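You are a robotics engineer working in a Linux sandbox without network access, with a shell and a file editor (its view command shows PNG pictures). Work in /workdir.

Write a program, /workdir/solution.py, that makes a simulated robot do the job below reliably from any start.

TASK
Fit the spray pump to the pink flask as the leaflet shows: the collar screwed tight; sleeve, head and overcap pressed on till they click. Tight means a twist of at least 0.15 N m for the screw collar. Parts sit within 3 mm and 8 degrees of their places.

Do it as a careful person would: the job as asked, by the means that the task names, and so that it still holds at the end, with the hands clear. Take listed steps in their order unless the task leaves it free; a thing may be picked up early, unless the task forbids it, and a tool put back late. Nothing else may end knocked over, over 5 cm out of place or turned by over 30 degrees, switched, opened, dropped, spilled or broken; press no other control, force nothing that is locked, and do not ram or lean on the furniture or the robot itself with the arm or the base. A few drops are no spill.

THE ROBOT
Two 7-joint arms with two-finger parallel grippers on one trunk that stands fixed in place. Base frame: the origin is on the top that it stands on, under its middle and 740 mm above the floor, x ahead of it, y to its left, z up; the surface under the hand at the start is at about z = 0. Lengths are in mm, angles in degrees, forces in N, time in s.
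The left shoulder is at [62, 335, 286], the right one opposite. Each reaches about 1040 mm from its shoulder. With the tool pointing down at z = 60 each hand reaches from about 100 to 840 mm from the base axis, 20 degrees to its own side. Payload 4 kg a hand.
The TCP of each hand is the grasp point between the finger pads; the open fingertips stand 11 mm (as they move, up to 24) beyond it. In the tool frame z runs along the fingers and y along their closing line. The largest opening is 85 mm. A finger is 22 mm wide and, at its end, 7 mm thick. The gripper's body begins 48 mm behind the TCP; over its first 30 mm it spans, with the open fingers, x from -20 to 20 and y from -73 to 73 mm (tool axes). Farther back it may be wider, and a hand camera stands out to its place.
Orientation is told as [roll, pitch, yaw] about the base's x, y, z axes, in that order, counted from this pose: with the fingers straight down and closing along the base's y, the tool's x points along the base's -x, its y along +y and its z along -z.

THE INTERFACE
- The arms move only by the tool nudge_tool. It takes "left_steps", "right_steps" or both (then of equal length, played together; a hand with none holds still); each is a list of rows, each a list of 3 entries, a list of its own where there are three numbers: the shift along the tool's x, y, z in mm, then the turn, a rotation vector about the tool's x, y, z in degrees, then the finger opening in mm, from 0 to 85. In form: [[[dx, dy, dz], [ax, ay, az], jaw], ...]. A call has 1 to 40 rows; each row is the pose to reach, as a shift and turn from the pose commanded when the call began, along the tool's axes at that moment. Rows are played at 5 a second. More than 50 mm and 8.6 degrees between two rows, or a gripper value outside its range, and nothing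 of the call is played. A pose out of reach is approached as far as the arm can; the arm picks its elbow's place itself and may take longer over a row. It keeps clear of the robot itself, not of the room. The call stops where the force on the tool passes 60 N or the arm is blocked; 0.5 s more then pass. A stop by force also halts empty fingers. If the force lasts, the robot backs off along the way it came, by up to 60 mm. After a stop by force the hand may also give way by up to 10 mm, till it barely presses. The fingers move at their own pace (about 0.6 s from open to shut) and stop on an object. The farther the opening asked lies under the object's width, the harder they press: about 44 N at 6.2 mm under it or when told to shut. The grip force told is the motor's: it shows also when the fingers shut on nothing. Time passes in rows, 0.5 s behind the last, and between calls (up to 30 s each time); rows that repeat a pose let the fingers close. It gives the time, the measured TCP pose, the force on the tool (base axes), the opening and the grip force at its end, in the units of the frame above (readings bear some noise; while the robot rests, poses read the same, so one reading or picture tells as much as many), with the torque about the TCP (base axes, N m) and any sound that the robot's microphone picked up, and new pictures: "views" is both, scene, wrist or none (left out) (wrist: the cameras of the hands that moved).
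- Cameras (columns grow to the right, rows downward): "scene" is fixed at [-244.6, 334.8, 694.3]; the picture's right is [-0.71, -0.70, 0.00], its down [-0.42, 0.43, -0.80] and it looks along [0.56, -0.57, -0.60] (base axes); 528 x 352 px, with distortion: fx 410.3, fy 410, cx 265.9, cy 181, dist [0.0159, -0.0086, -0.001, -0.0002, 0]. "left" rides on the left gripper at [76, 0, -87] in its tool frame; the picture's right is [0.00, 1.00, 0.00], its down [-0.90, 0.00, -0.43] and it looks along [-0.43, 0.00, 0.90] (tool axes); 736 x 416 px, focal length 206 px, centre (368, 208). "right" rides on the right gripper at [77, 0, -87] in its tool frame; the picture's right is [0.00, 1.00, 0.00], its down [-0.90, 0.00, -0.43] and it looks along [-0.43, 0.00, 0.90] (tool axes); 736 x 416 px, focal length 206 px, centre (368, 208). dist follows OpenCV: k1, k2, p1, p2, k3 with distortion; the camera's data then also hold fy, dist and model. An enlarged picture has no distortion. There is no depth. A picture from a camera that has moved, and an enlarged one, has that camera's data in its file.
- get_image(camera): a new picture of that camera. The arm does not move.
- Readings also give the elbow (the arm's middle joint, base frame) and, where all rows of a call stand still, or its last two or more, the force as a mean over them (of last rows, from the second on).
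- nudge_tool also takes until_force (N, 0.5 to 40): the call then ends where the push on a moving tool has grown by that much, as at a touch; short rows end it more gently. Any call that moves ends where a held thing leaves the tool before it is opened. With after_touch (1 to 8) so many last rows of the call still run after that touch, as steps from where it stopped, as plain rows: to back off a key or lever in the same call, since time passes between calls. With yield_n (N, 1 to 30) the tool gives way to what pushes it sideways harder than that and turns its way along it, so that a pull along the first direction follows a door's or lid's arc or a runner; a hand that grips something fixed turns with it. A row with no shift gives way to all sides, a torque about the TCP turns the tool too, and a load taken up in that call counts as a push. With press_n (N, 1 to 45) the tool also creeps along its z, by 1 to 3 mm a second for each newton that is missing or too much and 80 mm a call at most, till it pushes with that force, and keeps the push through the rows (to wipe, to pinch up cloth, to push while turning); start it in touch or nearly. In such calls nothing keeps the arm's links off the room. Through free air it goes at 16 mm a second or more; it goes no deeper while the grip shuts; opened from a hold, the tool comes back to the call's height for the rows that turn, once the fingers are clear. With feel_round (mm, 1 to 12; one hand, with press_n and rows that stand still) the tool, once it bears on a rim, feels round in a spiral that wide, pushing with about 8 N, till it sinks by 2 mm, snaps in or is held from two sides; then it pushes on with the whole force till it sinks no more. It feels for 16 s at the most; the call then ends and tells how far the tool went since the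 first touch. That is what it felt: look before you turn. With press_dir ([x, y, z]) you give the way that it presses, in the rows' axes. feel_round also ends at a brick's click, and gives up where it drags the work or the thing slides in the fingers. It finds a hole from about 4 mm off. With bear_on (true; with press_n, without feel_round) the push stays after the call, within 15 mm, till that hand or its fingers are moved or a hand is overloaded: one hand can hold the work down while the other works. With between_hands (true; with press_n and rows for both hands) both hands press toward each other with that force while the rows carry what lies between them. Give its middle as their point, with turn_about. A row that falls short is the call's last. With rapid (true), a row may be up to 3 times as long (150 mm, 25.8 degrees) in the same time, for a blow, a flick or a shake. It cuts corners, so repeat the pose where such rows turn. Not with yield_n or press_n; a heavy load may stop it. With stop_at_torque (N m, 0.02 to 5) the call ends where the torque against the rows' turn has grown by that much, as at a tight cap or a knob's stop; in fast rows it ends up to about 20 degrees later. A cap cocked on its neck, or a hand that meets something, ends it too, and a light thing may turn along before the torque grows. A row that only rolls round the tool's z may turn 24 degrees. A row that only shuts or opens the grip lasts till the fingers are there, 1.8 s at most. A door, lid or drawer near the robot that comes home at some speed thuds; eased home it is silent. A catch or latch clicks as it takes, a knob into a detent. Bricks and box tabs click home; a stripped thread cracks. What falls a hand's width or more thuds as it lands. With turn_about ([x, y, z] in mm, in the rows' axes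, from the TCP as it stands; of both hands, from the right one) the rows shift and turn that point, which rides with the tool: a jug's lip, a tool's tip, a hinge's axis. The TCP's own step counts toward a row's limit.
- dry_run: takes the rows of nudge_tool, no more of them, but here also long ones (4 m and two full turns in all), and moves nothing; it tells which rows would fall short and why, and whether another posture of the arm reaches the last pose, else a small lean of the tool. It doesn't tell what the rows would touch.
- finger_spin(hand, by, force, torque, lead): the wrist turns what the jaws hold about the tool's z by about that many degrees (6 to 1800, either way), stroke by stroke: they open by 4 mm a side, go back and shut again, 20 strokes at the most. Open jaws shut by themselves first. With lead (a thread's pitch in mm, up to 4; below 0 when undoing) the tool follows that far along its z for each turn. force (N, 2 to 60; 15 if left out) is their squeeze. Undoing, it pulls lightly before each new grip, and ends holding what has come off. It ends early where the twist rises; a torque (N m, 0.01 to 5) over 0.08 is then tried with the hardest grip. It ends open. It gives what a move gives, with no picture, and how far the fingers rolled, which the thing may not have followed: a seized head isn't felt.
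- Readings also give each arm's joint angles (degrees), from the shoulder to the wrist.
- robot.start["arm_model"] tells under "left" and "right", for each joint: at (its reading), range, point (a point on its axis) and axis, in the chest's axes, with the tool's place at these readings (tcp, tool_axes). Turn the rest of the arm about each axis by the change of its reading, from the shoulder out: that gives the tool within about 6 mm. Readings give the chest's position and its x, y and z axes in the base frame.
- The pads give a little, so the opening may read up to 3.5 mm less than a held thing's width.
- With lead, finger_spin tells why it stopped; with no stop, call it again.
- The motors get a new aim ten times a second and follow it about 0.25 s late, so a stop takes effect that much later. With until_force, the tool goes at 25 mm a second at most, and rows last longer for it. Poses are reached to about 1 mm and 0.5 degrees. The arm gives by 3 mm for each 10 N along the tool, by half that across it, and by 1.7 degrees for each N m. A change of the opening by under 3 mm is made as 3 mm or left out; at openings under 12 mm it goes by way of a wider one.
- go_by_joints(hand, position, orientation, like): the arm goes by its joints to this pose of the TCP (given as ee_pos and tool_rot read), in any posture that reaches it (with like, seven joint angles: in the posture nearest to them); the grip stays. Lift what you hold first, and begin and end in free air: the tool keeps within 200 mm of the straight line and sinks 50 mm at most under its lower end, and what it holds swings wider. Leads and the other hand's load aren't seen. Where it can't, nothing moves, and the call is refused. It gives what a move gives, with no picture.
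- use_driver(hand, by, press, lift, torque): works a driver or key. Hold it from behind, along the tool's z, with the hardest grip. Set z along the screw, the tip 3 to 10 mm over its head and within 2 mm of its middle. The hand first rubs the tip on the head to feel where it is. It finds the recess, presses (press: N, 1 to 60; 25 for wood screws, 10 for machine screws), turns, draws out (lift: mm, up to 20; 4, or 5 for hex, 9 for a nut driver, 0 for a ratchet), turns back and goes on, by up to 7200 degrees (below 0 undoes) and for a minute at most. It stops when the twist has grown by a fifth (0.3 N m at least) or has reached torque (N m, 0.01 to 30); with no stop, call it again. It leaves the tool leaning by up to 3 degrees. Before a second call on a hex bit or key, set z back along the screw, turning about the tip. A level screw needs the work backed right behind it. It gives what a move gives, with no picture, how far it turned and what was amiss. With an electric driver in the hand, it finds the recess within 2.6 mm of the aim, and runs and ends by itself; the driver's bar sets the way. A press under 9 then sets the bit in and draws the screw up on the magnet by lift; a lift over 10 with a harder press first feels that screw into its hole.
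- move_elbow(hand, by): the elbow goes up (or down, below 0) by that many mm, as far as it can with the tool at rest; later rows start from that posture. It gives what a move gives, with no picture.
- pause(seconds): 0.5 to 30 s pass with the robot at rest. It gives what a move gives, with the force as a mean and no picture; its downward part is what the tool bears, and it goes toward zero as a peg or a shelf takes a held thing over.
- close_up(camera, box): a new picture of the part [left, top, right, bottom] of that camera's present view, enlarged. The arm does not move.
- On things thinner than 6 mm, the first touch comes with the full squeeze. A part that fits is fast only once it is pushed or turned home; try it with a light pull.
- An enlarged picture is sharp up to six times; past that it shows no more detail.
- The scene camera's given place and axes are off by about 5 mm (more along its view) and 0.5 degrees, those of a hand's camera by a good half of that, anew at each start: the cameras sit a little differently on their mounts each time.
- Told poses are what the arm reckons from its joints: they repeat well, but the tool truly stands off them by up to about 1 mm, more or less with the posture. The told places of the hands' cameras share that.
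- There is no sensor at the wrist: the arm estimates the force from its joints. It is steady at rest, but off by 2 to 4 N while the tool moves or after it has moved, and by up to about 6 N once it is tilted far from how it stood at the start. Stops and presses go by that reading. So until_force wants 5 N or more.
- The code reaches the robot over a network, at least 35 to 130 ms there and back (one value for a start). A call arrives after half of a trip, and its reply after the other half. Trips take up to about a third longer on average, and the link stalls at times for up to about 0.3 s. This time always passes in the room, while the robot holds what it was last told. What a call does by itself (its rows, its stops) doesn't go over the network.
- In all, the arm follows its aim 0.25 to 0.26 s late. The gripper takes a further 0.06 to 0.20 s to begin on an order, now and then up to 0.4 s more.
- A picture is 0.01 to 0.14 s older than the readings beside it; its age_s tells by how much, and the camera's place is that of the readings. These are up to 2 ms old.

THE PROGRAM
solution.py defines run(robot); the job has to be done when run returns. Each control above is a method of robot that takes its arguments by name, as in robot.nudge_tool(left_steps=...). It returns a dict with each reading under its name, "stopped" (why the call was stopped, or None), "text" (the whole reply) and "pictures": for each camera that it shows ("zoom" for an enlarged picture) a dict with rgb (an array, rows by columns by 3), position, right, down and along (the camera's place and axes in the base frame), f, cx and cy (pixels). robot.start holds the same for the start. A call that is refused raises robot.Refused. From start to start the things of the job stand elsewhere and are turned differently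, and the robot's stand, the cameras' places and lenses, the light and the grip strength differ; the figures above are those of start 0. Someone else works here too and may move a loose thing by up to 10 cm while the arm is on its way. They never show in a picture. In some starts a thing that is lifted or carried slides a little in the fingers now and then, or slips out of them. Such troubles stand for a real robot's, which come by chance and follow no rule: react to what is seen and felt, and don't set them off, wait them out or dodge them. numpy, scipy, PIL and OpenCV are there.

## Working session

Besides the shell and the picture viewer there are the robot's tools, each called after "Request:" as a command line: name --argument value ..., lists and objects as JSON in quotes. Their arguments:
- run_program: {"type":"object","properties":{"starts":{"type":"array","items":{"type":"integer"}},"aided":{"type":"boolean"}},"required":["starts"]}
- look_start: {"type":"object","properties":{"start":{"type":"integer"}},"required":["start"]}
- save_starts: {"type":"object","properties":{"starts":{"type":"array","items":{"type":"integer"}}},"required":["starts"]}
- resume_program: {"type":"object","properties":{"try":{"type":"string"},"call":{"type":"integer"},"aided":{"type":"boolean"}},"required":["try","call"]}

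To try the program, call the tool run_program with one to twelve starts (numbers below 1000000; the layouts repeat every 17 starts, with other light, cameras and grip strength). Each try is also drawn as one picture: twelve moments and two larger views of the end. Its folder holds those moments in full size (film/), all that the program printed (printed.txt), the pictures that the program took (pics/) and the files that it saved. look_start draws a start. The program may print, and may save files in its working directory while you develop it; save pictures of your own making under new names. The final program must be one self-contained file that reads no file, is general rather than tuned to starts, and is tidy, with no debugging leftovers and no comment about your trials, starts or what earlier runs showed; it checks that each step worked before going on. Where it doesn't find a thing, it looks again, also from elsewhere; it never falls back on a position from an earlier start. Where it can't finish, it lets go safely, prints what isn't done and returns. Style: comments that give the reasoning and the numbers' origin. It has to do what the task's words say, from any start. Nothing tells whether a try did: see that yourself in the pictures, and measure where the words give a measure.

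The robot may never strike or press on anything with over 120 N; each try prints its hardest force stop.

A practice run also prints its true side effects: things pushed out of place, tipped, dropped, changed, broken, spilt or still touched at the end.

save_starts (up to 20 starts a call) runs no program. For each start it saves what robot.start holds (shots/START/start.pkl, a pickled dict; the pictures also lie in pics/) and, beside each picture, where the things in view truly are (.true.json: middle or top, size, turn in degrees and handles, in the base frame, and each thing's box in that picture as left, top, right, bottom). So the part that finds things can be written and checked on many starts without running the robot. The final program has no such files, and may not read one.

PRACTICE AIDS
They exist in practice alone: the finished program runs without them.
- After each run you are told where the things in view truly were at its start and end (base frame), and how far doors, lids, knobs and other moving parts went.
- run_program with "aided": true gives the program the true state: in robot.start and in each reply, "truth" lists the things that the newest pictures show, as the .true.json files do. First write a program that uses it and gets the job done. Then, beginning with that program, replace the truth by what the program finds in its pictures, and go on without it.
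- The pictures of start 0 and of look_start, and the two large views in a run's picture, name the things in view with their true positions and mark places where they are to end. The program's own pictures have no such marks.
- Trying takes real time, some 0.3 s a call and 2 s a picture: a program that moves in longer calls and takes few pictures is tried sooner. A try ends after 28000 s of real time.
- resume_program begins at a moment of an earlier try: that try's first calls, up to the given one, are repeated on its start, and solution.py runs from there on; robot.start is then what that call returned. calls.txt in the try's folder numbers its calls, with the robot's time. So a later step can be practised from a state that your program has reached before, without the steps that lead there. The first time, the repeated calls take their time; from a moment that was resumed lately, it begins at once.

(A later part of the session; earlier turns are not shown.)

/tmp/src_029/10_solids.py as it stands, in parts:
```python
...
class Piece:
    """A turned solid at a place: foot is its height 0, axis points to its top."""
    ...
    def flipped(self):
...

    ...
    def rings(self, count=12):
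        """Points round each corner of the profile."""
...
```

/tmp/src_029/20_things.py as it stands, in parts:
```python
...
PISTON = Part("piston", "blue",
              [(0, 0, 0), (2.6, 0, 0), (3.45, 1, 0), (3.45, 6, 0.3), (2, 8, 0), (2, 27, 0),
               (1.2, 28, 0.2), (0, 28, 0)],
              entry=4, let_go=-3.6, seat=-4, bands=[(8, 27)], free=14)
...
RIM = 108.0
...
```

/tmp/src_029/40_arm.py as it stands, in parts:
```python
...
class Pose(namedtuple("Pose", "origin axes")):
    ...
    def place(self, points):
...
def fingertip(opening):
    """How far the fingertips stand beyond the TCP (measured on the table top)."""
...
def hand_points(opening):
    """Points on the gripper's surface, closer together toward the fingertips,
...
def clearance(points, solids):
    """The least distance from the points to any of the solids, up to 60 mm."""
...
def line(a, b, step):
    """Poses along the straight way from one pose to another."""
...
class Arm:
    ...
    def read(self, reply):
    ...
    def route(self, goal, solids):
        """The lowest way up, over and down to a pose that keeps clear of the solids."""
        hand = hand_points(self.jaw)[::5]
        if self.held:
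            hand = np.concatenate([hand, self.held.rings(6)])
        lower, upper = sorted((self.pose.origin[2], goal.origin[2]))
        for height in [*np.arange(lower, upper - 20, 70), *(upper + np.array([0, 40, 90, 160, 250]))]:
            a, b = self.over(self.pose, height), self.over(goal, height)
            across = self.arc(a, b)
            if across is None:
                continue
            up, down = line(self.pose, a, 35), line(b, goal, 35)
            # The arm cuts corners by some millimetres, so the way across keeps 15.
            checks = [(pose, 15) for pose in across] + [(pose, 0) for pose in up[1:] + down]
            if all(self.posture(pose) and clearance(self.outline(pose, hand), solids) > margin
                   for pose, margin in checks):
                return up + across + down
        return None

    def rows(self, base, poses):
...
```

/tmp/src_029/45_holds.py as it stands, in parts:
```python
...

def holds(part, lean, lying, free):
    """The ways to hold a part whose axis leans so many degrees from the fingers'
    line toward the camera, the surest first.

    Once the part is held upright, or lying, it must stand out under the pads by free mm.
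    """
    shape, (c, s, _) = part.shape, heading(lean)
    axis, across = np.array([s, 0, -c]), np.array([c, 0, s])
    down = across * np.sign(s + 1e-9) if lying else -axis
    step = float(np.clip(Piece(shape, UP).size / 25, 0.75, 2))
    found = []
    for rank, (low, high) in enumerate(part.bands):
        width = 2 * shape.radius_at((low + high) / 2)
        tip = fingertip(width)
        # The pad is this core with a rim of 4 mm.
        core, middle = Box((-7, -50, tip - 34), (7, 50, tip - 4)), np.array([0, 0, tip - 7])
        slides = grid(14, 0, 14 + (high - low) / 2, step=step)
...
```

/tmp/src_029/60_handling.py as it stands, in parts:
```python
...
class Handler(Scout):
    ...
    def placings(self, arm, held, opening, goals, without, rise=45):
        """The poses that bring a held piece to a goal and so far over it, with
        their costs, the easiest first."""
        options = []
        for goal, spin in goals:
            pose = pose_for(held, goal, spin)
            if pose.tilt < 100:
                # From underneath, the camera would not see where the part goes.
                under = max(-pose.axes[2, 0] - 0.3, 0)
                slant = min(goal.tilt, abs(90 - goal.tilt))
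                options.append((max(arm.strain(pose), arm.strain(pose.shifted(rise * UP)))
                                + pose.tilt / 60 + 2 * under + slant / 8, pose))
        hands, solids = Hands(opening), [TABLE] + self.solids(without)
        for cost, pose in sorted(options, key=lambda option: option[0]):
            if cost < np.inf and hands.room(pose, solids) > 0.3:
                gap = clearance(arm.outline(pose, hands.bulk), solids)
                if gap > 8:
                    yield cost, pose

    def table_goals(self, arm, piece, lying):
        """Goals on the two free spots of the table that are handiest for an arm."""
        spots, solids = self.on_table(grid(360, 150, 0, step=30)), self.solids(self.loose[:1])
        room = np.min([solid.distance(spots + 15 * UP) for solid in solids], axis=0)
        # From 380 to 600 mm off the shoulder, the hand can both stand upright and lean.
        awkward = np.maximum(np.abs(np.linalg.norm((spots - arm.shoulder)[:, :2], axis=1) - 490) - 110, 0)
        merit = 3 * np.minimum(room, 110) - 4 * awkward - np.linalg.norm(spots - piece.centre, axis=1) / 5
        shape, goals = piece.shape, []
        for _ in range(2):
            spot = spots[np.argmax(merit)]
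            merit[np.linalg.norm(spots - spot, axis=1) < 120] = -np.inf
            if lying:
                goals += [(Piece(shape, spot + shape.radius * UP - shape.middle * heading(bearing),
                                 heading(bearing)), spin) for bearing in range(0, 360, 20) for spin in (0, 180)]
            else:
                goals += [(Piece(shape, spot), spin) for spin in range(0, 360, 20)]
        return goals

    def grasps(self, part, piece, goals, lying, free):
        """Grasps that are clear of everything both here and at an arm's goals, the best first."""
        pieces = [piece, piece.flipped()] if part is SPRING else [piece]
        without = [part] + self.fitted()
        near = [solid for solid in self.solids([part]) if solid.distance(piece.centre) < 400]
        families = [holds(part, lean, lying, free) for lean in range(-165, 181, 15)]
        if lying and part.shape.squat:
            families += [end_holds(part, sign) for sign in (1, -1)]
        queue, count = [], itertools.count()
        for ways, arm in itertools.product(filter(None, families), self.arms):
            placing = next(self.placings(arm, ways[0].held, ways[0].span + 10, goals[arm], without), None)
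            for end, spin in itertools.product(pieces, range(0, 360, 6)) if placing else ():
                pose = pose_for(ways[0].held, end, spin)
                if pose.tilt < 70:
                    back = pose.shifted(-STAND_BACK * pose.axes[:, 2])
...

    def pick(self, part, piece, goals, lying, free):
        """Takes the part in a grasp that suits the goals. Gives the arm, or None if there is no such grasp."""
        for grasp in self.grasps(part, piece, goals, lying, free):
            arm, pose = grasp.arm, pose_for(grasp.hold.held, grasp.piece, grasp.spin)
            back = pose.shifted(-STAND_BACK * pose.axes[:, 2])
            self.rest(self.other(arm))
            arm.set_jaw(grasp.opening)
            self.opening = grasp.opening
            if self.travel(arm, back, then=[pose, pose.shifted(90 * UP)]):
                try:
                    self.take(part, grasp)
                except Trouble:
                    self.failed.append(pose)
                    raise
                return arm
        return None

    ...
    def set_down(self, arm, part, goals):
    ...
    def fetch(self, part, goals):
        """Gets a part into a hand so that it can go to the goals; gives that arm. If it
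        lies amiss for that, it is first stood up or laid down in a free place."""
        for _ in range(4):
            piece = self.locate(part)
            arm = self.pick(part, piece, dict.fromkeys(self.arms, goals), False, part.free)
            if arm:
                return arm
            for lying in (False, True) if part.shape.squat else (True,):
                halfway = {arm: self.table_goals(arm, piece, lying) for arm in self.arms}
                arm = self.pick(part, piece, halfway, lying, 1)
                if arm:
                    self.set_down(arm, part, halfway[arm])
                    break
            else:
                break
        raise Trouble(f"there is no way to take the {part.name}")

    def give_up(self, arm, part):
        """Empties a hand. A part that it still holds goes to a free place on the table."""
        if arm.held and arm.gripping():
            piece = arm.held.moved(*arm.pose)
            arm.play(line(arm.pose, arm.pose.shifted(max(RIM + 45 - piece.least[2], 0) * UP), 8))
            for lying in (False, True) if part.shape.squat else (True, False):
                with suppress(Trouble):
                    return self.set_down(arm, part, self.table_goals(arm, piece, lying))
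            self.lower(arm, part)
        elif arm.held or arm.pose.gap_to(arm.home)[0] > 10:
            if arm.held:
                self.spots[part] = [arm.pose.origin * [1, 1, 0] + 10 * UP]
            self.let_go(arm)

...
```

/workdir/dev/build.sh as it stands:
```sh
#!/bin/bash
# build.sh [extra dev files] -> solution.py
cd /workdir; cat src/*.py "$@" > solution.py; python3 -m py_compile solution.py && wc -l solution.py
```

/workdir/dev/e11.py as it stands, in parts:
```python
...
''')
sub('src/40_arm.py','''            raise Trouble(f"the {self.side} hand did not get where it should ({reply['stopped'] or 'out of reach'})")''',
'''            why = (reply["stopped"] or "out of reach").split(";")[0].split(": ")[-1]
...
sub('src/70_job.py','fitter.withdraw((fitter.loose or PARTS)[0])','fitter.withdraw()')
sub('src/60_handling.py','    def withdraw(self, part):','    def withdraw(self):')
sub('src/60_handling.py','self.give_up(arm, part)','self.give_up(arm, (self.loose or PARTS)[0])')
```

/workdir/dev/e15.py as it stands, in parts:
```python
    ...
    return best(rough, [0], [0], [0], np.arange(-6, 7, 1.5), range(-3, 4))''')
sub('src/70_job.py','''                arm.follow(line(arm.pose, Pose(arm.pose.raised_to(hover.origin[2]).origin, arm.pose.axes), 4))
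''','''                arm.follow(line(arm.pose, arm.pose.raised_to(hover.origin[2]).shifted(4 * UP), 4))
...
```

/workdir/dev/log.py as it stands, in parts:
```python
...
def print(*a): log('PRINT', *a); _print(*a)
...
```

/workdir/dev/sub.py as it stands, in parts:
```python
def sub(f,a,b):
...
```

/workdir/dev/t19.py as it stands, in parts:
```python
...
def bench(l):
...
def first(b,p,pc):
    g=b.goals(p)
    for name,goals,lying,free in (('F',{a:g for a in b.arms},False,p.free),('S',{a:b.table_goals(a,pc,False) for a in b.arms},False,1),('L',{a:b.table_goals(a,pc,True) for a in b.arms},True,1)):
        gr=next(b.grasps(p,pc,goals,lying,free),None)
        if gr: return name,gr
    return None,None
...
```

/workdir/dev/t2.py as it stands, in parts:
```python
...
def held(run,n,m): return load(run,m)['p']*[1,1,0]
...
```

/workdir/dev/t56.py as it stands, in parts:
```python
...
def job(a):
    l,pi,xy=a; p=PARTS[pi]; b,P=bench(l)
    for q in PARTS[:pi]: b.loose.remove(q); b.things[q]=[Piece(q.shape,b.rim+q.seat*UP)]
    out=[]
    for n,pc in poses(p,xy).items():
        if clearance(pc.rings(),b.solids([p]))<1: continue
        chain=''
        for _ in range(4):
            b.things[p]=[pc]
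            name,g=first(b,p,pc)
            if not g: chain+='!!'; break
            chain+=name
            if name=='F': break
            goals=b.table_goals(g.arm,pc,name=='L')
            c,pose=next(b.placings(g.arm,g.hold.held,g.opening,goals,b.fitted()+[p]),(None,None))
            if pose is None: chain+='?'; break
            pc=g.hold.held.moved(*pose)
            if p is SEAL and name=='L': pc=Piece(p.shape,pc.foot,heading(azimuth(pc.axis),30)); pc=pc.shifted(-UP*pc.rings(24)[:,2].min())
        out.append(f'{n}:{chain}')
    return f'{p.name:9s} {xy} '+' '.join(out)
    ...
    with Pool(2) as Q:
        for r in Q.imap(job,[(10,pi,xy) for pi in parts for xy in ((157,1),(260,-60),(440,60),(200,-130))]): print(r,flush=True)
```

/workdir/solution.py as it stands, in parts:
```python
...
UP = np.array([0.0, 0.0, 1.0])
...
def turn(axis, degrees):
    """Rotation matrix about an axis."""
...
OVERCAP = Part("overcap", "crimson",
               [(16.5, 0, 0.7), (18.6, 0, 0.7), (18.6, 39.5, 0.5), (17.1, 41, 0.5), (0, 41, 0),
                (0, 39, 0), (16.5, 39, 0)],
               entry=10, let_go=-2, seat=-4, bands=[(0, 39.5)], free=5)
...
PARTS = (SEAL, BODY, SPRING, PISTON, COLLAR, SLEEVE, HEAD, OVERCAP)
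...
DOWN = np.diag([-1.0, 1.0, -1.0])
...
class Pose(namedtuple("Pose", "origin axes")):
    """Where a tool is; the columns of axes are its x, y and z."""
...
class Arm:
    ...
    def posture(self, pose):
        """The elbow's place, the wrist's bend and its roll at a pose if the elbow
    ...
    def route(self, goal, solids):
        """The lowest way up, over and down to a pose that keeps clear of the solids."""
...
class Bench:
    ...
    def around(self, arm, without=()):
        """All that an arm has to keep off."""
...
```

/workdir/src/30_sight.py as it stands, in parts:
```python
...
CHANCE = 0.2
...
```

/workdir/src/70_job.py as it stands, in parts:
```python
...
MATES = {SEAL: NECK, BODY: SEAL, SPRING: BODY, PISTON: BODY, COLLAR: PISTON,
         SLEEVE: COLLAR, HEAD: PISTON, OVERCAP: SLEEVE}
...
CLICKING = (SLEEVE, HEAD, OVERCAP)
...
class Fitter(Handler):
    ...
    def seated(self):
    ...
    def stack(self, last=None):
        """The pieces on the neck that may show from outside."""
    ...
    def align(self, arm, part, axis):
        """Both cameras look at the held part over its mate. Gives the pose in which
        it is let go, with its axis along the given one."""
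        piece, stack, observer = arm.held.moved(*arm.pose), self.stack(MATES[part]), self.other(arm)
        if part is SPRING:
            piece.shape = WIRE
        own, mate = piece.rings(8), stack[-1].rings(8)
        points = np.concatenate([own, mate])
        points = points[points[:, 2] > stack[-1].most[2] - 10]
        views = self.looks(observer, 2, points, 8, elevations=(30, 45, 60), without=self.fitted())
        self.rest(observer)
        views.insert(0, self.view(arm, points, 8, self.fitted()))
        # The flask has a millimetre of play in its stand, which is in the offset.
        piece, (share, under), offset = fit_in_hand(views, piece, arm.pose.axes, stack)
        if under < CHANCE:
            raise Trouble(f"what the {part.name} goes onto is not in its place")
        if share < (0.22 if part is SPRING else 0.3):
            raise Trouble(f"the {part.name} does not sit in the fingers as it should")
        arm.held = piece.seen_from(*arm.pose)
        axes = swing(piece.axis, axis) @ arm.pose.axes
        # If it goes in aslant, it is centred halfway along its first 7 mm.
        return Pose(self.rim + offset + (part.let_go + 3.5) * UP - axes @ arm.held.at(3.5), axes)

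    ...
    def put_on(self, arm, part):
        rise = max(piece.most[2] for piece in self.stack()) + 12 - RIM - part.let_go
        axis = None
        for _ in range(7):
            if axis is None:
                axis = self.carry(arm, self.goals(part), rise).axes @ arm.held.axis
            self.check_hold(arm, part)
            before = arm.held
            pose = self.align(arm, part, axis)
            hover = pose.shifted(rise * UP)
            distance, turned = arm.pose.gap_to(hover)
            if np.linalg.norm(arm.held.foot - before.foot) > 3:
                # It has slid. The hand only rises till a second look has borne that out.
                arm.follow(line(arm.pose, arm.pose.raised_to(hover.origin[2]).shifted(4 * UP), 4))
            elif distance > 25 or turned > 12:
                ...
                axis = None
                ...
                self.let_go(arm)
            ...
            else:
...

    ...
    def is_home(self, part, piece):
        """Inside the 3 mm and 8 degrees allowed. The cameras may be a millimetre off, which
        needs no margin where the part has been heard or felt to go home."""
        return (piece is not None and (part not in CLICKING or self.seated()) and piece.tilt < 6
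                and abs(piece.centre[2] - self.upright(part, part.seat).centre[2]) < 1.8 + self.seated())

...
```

```bash
cd /workdir/dev; cat sub.py; cat > e16.py <<'EOF'
from sub import sub
# route: the way across is checked finely for what leads it
sub('src/40_arm.py', '''        hand = hand_points(self.jaw)[::5]
        if self.held:
            hand = np.concatenate([hand, self.held.rings(6)])
        lower, upper''', '''        hand = hand_points(self.jaw)[::5]
        # The arm cuts corners by some millimetres, and a load may slide down by 12.
        tip, berth = (self.held.rings(), 27) if self.held else (hand[hand[:, 2] > fingertip(self.jaw) - 5], 15)
        hand = np.concatenate([hand, tip])
        lower, upper''')
sub('src/40_arm.py', '''            up, down = line(self.pose, a, 35), line(b, goal, 35)
            # The arm cuts corners by some millimetres, so the way across keeps 15.
''', '''            # Something as small as the pump's head could be passed through between two rows.
            swept = [pose.place(tip) for ends in zip([a] + across, across) for pose in line(*ends, 12)]
            if clearance(np.concatenate(swept), solids) < berth:
                continue
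            up, down = line(self.pose, a, 35), line(b, goal, 35)
''')
sub('src/70_job.py', "rise = max(piece.most[2] for piece in self.stack()) + 12 - RIM - part.let_go",
 "# It hovers high enough not to touch if it has slid down in the fingers.\n        rise = max(piece.most[2] for piece in self.stack()) + 15 - RIM - part.let_go")
sub('src/70_job.py', '''        if under < CHANCE:
''', '''        # The piston's stem is too thin, and leans too freely, to be missed by this.
        if under < CHANCE and MATES[part] is not PISTON:
''')
# halfway postures: tilt 0, 90 or 180
sub('src/45_holds.py', "def holds(part, lean, lying, free):", "def holds(part, lean, tilt, free):")
sub('src/45_holds.py', "    Once the part is held upright, or lying, it must stand out under the pads by free mm.",
 "    Once the part is held at a tilt (0 is upright, 90 lying, 180 upside down), it must\n    stand out under the pads by free mm.")
sub('src/45_holds.py', "    down = across * np.sign(s + 1e-9) if lying else -axis", "    down = {0: -axis, 90: across * np.sign(s + 1e-9), 180: axis}[tilt]")
f='src/60_handling.py'
sub(f, "slant = min(goal.tilt, abs(90 - goal.tilt))", "slant = abs((goal.tilt + 45) % 90 - 45)")
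sub(f, '''    def table_goals(self, arm, piece, lying):
        """Goals on the two free spots of the table that are handiest for an arm."""''', '''    def table_goals(self, arm, piece, tilt):
        """Goals at a tilt on the two free spots of the table that are handiest for an arm."""''')
sub(f, "            if lying:\n", "            if tilt == 90:\n")
sub(f, "goals += [(Piece(shape, spot), spin) for spin in range(0, 360, 20)]",
 "standing = Piece(shape, spot).flipped() if tilt else Piece(shape, spot)\n                goals += [(standing, spin) for spin in range(0, 360, 20)]")
sub(f, "def grasps(self, part, piece, goals, lying, free):", "def grasps(self, part, piece, goals, tilt, free):")
sub(f, "holds(part, lean, lying, free)", "holds(part, lean, tilt, free)")
sub(f, "if lying and part.shape.squat:", "if tilt == 90 and part.shape.squat:")
sub(f, "def pick(self, part, piece, goals, lying, free):", "def pick(self, part, piece, goals, tilt, free):")
sub(f, "self.grasps(part, piece, goals, lying, free):", "self.grasps(part, piece, goals, tilt, free):")
sub(f, '''it is first stood up or laid down in a free place."""
        for _ in range(4):''', '''it is first stood up or laid down in a free place, or, if
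        there is no room even for that, taken there upside down."""
        for _ in range(5):''')
sub(f, "dict.fromkeys(self.arms, goals), False, part.free)", "dict.fromkeys(self.arms, goals), 0, part.free)")
sub(f, '''            for lying in (False, True) if part.shape.squat else (True,):
                halfway = {arm: self.table_goals(arm, piece, lying) for arm in self.arms}
                arm = self.pick(part, piece, halfway, lying, 1)''', '''            for tilt in (0, 90, 180) if part.shape.squat else (90,):
                halfway = {arm: self.table_goals(arm, piece, tilt) for arm in self.arms}
                arm = self.pick(part, piece, halfway, tilt, 1)''')
sub(f, '''            for lying in (False, True) if part.shape.squat else (True, False):
                with suppress(Trouble):
                    return self.set_down(arm, part, self.table_goals(arm, piece, lying))''', '''            for tilt in (0, 90, 180) if part.shape.squat else (90, 0):
                with suppress(Trouble):
                    return self.set_down(arm, part, self.table_goals(arm, piece, tilt))''')
EOF
python e16.py && python - <<'EOF'
import re
s=open('t19.py').read()
s=s.replace("{a:g for a in b.arms},False,p.free),('S',{a:b.table_goals(a,pc,False) for a in b.arms},False,1),('L',{a:b.table_goals(a,pc,True) for a in b.arms},True,1))","{a:g for a in b.arms},0,p.free),('S',{a:b.table_goals(a,pc,0) for a in b.arms},0,1),('L',{a:b.table_goals(a,pc,90) for a in b.arms},90,1),('I',{a:b.table_goals(a,pc,180) for a in b.arms},180,1))[::1 if p.shape.squat else 2]")
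open('t19.py','w').write(s)
s=open('t56.py').read()
s=s.replace("name=='L')","{'S':0,'L':90,'I':180}[name])").replace("((157,1),(260,-60),(440,60),(200,-130))","eval(sys.argv[2])")
open('t56.py','w').write(s)
EOF
export OMP_NUM_THREADS=1; time python t56.py 0246 '((157,1),(110,-60),(130,230),(120,-330),(30,150),(420,560),(600,-500),(20,-520))'
```

```text
def sub(f,a,b):
    f='/workdir/'+f; s=open(f).read(); assert s.count(a)==1,(f,a,s.count(a)); open(f,'w').write(s.replace(a,b))
def cut(f,a,b,new):
    """replace from the start of a up to (not including) b; b None = end"""
    f='/workdir/'+f; s=open(f).read(); i=s.index(a); j=len(s) if b is None else s.index(b,i); open(f,'w').write(s[:i]+new+s[j:])
seal      (157, 1) up:F inv:ILF ly20:F ly140:F ly260:F
seal      (110, -60) up:F inv:LF ly20:F ly140:F ly260:F
seal      (130, 230) up:F inv:LF ly20:F ly140:F ly260:F
seal      (120, -330) ly20:F
seal      (30, 150) up:F inv:LF ly20:F ly140:F ly260:F
seal      (420, 560) up:F inv:LF ly20:F ly140:F ly260:F
seal      (600, -500) up:F inv:ILF ly20:F ly140:F ly260:F
seal      (20, -520) up:F inv:LF ly20:F ly140:F ly260:F
spring    (157, 1) up:F inv:F ly20:F ly140:F ly260:F
spring    (110, -60) up:F inv:F ly20:F ly140:F ly260:F
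spring    (130, 230) up:F inv:F ly20:LF ly140:F ly260:LF
spring    (120, -330) up:F inv:F ly140:!! ly260:!!
spring    (30, 150) up:F inv:F ly20:F ly140:F ly260:F
spring    (420, 560) up:F inv:F ly20:F ly140:F ly260:F
spring    (600, -500) up:F inv:F ly20:F ly140:F ly260:F
spring    (20, -520) up:F inv:F ly20:LF ly140:LF ly260:LF
collar    (157, 1) up:F inv:LF ly20:F ly140:F ly260:F
collar    (110, -60) up:F inv:LF ly20:F ly140:F ly260:F
collar    (130, 230) up:F inv:LF ly20:F ly140:F ly260:F
collar    (120, -330) 
collar    (30, 150) up:F inv:LF ly20:F ly140:F ly260:F
collar    (420, 560) up:F inv:LF ly20:F ly140:F ly260:F
collar    (600, -500) up:F inv:LF ly20:F ly140:F ly260:F
collar    (20, -520) up:F inv:LF ly20:F ly140:F ly260:F
head      (157, 1) up:F inv:LF ly20:F ly140:F ly260:F
head      (110, -60) up:F inv:LF ly20:F ly140:F ly260:F
head      (130, 230) up:F inv:LF ly20:F ly140:F ly260:F
head      (120, -330) up:F inv:LF ly20:F ly140:!! ly260:!!
head      (30, 150) up:F inv:LF ly20:F ly140:F ly260:F
head      (420, 560) up:F inv:LF ly20:F ly140:F ly260:F
head      (600, -500) up:F inv:LF ly20:F ly140:F ly260:F
head      (20, -520) up:F inv:LF ly20:LF ly140:F ly260:F
real	3m29.292s
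user	6m45.819s
sys	0m0.245s
```

```bash
cd /workdir; ls -t dev/x*.py | head -5; cat $(ls -t dev/x*.py | sed -n 2p); grep -E "calibrate|install head|inspect head" runs/035_start70/log.txt | cut -c1-200; grep -E "survey" runs/035_start70/log.txt | tail -1 | cut -c1-300
```

```text
dev/x62.py
dev/xsee.py
dev/xpull.py
dev/xturn.py
dev/x3.py

def run(robot):
    robot = Spy(robot)
    r = robot.nudge_tool(left_steps=[[[0,0,0],[0,0,0],24]]*2, right_steps=[[[0,0,0],[0,0,0],40]]*2, views='both')
    robot.start = dict(r)
    b = Fitter(robot); left, right = b.arms
    log(brief(left.pose), left.force, left.opening, r['left_wrist_torque'])
    place = np.array([300.28, 49.99, 270.02]); b.stand(FLASK, place); b.rim = np.array([300.3, 50, RIM])
    for n, f in (('leaflet', LEAFLET), ('pump holder', PUMP_HOLDER), ('closure holder', CLOSURE_HOLDER)):
        if n in TRUTH: b.stand(f, np.array(TRUTH[n]['centre'][:2] + [TRUTH[n]['yaw']]))
    vs = []
    left.play(line(left.pose, left.pose.shifted(150 * UP), 10)); left.play(line(left.pose, left.pose.shifted(np.array([-20, -60, 90])), 10))
    left.play(line(left.pose, left.pose.shifted(np.array([100, 150, 140])), 30))
    pts = left.pose.origin + 110 * UP + grid(75, 75, 85, step=25)
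    eye = left.pose.origin + 110 * UP + np.array([0, -420, 0])
    for lean in (65, 55, 45):
        axes = swing(-UP, heading(90, lean - 90)) @ turn(UP, 90) @ DOWN
        for yaw in (90, 270, 0, 180):
            axes = swing(-UP, heading(90, lean - 90)) @ turn(UP, yaw) @ DOWN
            pose = Pose(eye - axes @ right.mount.eye, axes); u, v = right.camera(pose).project(pts.mean(0))
            log(lean, yaw, u, v, right.strain(pose))
            if 100 < u < 640 and 60 < v < 170 and right.strain(pose) < 99 and b.travel(right, pose): break
        else: continue
        break
    for yaw in range(4):
        base = left.pose
        v = right.picture(pts, 8); vs.append([v, [], list(left.pose)]); log(v.eye, brief(left.pose))
        if yaw < 3: left.play([Pose(base.origin, turn(UP, by) @ base.axes) for by in range(6, 91, 6)])
    keep('see', [vs])
   62 [34] calibrate left -> None [ 1.35 -0.23 -9.84 -0.1  -0.09  0.45] rim[349.74 -49.21 108.  ]  
   86 [51] calibrate right -> None [-1.05  0.34 -3.31 -0.32 -0.16 -0.17] rim[349.78 -50.65 108.  ]  
 1047 [636] inspect head -> <[350.17 -49.74 127.98] ax[-0.06 -0.01  1.  ]>    T[350.0, -50.0, 135.0] tilt4 z[127.0, 142.0] yaw-67.0 
 1077 [662] inspect head -> <[350.87 -49.96 123.47] ax[ 0.02 -0.    1.  ]>    T[351.0, -50.0, 130.0] tilt6 z[123.0, 138.0] yaw-67.0 
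 1114 [691] inspect head -> <[350.67 -49.4  123.4 ] ax[ 0.03 -0.03  1.  ]>    T[350.0, -49.0, 130.0] tilt6 z[123.0, 138.0] yaw-93.0 
 1117 [694] install head -> None    T[350.0, -49.0, 130.0] tilt6 z[123.0, 138.0] yaw-93.0 cpu71
 1220 [759] survey -> None flask[349.06 -49.04 269.77] walls[350.32 -50.43 269.01] leaflet[ 613.39 -101.08  257.15] pump holder[294.07 204.69 263.44] closure holder[ 210.86 -285.09  273.51]
```

```bash
cd /workdir; for r in 028_start43 028_start36 028_start41; do echo $r; grep -E "inspect head|press head|snap|insert \w+ head|PRINT|install" runs/$r/log.txt | sed -n '/install sleeve/,/install head/p' | cut -c1-120 | grep -v "install sl" | sed -E 's/ +/ /g; s/press head.*/press/'; done; grep -E "\] (press|inspect)" runs/028_start41/log.txt | cut -c1-100 | sed -E 's/ +/ /g' | head -14
```

```text
028_start43
 879 [590] ! nudge_tool heard: snap
 880 [591] insert right head ([350.76 -49.66 148.47] t0.4 y40) -> True at[350.5 -50.5 150.5] F[0.2 0.9 4.8] 
 889 [599] inspect head -> <[350.26 -50.06 126.44] ax[-0. 0.03 1. ]> 
 911 [618] press
 917 [624] inspect head -> <[350.43 -49.96 126.33] ax[-0. -0.01 1. ]> 
 922 [630] inspect head -> <[350.05 -49.99 126.39] ax[ 0.01 -0. 1. ]> 
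 945 [650] press
 950 [656] inspect head -> <[350.48 -50.23 126.19] ax[-0.02 -0. 1. ]> 
 955 [662] inspect head -> <[350.72 -50.47 125.87] ax[-0.02 -0.01 1. ]> 
 978 [682] press
 983 [688] inspect head -> <[350.52 -50.16 125.83] ax[-0.02 0.02 1. ]> 
 988 [694] inspect head -> <[349.88 -50.12 125.86] ax[-0.01 0.01 1. ]> 
 1011 [713] press
 1016 [719] inspect head -> <[350.23 -50.03 125.68] ax[-0.01 0.01 1. ]> 
 1054 [751] inspect head -> <[350.24 -50.45 125.85] ax[-0. -0.01 1. ]> 
 1062 [760] inspect head -> <[350.31 -50.17 125.91] ax[-0. -0.01 1. ]> 
 1082 [777] press
 1087 [783] inspect head -> <[349.92 -50.19 125.09] ax[ 0.01 -0. 1. ]> 
 1096 [792] install head -> None cpu13
028_start36
 1117 [716] insert right head ([352.36 -47.58 155.59] t30.0 y40) -> True at[352.1 -48.2 156.6] F[-0.8 2.1 8.6] 
 1127 [724] inspect head -> <[349.59 -50.25 127.54] ax[0.01 0.01 1. ]> 
 1147 [742] ! nudge_tool heard: snap
 1150 [744] press
 1155 [750] inspect head -> <[351.15 -49.75 125.98] ax[ 0.03 -0.04 1. ]> 
 1160 [756] inspect head -> <[351.15 -49.77 125.9 ] ax[ 0.03 -0.04 1. ]> 
 1180 [773] press
 1185 [779] inspect head -> <[351.01 -50.69 125.86] ax[-0. -0. 1.]> 
 1190 [785] inspect head -> <[350.05 -49.08 127.52] ax[-0. -0. 1.]> 
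 1214 [806] press
 1220 [812] inspect head -> <[350.38 -50.49 125.61] ax[ 0.01 -0.01 1. ]> 
 1258 [844] inspect head -> <[350.23 -50.41 125.4 ] ax[-0.01 -0. 1. ]> 
 1262 [847] install head -> None cpu36
028_start41
 967 [675] ! nudge_tool heard: snap
 968 [676] insert right head ([600.19 -51.09 148.24] t0.1 y30) -> True at[599.7 -51.6 147.5] F[0.5 0.3 6.2] 
 978 [684] inspect head -> <[600.1 -50.88 124.34] ax[0.01 0.04 1. ]> 
 1014 [715] inspect head -> <[600.61 -51. 124.44] ax[-0.01 0.02 1. ]> 
 1017 [718] install head -> None cpu12
 200 [142] inspect seal -> <[600.66 -50.18 104.74] ax[-0.01 -0.01 1. ]> 
 225 [164] press seal <[600.66 -50.18 104.74] ax[-0.01 -0.01 1. ]> -> None 
 231 [170] inspect seal -> <[601.18 -49.89 100.31] ax[-0. -0.01 1. ]> 
 316 [226] inspect pump body -> <[601.71 -50.69 36.04] ax[-0.01 0.01 1. ]> 
 350 [257] press pump body <[601.71 -50.69 36.04] ax[-0.01 0.01 1. ]> -> None 
 355 [263] inspect pump body -> <[601.22 -49.84 35.61] ax[-0. -0.01 1. ]> 
 363 [269] inspect pump body -> <[601.57 -49.63 35.44] ax[-0.01 -0.01 1. ]> 
 402 [304] press pump body <[601.57 -49.63 35.44] ax[-0.01 -0.01 1. ]> -> None 
 408 [310] inspect pump body -> <[599.6 -48.11 35.17] ax[ 0.01 -0.04 1. ]> 
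 417 [316] inspect pump body -> <[604.11 -46.06 35.24] ax[-0.05 -0.07 1. ]> 
 448 [343] press pump body <[604.11 -46.06 35.24] ax[-0.05 -0.07 1. ]> -> None 
 453 [349] inspect pump body -> <[599.08 -51.41 19.52] ax[ 0. -0.01 1. ]> 
 586 [452] inspect piston -> <[599.46 -52.61 103.46] ax[-0. 0.01 1. ]> 
 661 [506] inspect collar -> <[599.75 -50.63 101.69] ax[-0. 0.01 1. ]> 
```

```bash
cd /workdir/dev; cat > e17.py <<'EOF'
from sub import sub
sub('src/70_job.py', '''        """Inside the 3 mm and 8 degrees allowed. The cameras may be a millimetre off, which
        needs no margin where the part has been heard or felt to go home."""
        return (piece is not None and (part not in CLICKING or self.seated()) and piece.tilt < 6
''', '''        """Inside the 3 mm and 8 degrees allowed. The cameras may be a millimetre or two degrees
        off, which needs no margin where the part has been heard or felt to go home."""
        return (piece is not None and (part not in CLICKING or self.seated()) and piece.tilt < 6 + 2 * self.seated()
''')
EOF
python e17.py; cd ..; python - <<'EOF'
import re,glob,numpy as np
def vecs(s): return [np.array([float(x) for x in v.replace(',',' ').split()]) for v in re.findall(r'\[([-\d. ,e]+)\]',s)]
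for f in sorted(glob.glob('runs/035_*/log.txt')):
    inj=None; out=[]
    for l in open(f):
        if 'INJECT' in l:
            v=vecs(l[l.index('INJECT'):]); inj=(np.linalg.norm(v[0]),v[1]); name=l.split('INJECT ')[1].split(' [')[0]
        elif inj and ' align ' in l:
            if 'held<' in l:
                v=vecs(l[l.index('held<'):]); e=np.linalg.norm(v[0]-inj[1])
                if inj[0]>0 or e>2.5: out.append(f"{name[:4]} {inj[0]:.0f}:{e:.1f}")
            else: out.append(name+' RAISED')
            inj=None
    print(f[14:-8],*out,sep=' | ')
EOF
grep -h PRINT runs/035_*/log.txt | sed -E 's/^.*PRINT //' | sort | uniq -c; for r in runs/035_*; do grep -h END $r/log.txt | awk '{printf "%s ", $1}'; done
```

```text
43 | spri 4:0.7 | pist 6:0.9 | coll 8:0.5 | slee 5:0.6 | head 6:0.4 | over 8:0.5
57 | slee 8:1.1 | head 6:1.2 | over 8:0.5
60 | seal 1:0.2 | spri 5:1.0 | pist 8:0.5 | coll 7:0.5 | head 6:0.5 | over 7:0.7
61
62 | pump 0:3.7 | pist 9:0.5 | coll 7:0.2 | slee 6:0.8 | over 11:6.8 | over 0:2.6
63 | pist 6:0.9 | slee 7:0.9 | head RAISED | head RAISED
64 | seal 1:0.7 | spri 4:2.2 | pist 6:0.6 | coll 6:0.2 | head 6:1.2 | over 8:0.3
65 | seal 1:1.0 | pist 8:2.4 | coll 6:0.3 | head 4:1.2
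66 | spri 5:1.1 | pist 8:0.7 | head 4:0.5 | over 7:1.1
67 | seal 1:0.3 | spri 3:1.5 | pist 6:1.4 | head 5:1.2 | over 10:1.2
68 | spri 3:0.9 | pist 8:0.3 | coll 6:0.8 | slee 5:0.7 | head 4:0.9 | over 7:1.2
70 | seal 1:0.6 | spri 3:0.8 | coll 6:0.8 | slee 8:0.7
      1 Stopped, as the seal does not go home. Not fitted: seal, pump body, spring, piston, collar, sleeve, head, overcap.
      1 Trying again, as the fingers did not close on the seal.
      2 Trying again, as the left hand did not get where it should (the held thing left the tool).
      4 Trying again, as the overcap does not go on.
      2 Trying again, as the right hand did not get where it should (the held thing left the tool).
      1 Trying again, as the sleeve has been moved.
      7 Trying again, as there is no way to take the seal.
      2 Trying again, as what the head goes onto is not in its place.
1255 1217 1181 353 2190 1288 1158 1189 1152 1120 1147 1386 
```

```bash
cd /workdir; dev/build.sh dev/log.py dev/inject.py; python -c "import ast;ast.parse(open('solution.py').read())"; python -m pyflakes solution.py 2>/dev/null | head; cd dev; cat > t57.py <<'EOF'
from t19 import *
b,P=bench(11); arm=b.arms[1]
for q in PARTS[:-1]: b.loose.remove(q); b.things[q]=[Piece(q.shape,b.rim+q.seat*UP)]
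del b.things[OVERCAP]; b.arms[0].pose=b.arms[0].home; b.arms[0].elbow=b.arms[0].posture(b.arms[0].home)[0]
arm.held=Piece(OVERCAP.shape,[0,0,49],-UP); arm.jaw=33
arm.pose=Pose(np.array([381,-181,87.]),turn(UP,204)@DOWN)
t=time.time(); r=arm.route(Pose(np.append(b.rim[:2],49+138.7+15),turn(UP,240)@DOWN),b.around(arm)); print(time.time()-t); print(np.array([p.origin for p in r]).round())
arm.held=None; t=time.time(); r=arm.route(arm.home,b.around(arm)); print(time.time()-t,len(r))
EOF
python t57.py
```

```text
2423 solution.py
0.019995689392089844
[[ 381. -181.  118.]
 [ 381. -181.  149.]
 [ 381. -181.  180.]
 [ 381. -181.  212.]
 [ 381. -181.  243.]
 [ 380. -149.  243.]
 [ 375. -115.  243.]
 [ 367.  -82.  243.]
 [ 356.  -48.  243.]
 [ 341.  -15.  243.]
 [ 322.   18.  243.]
 [ 300.   50.  243.]
 [ 300.   50.  223.]
 [ 300.   50.  203.]]
0.008076906204223633 11
```

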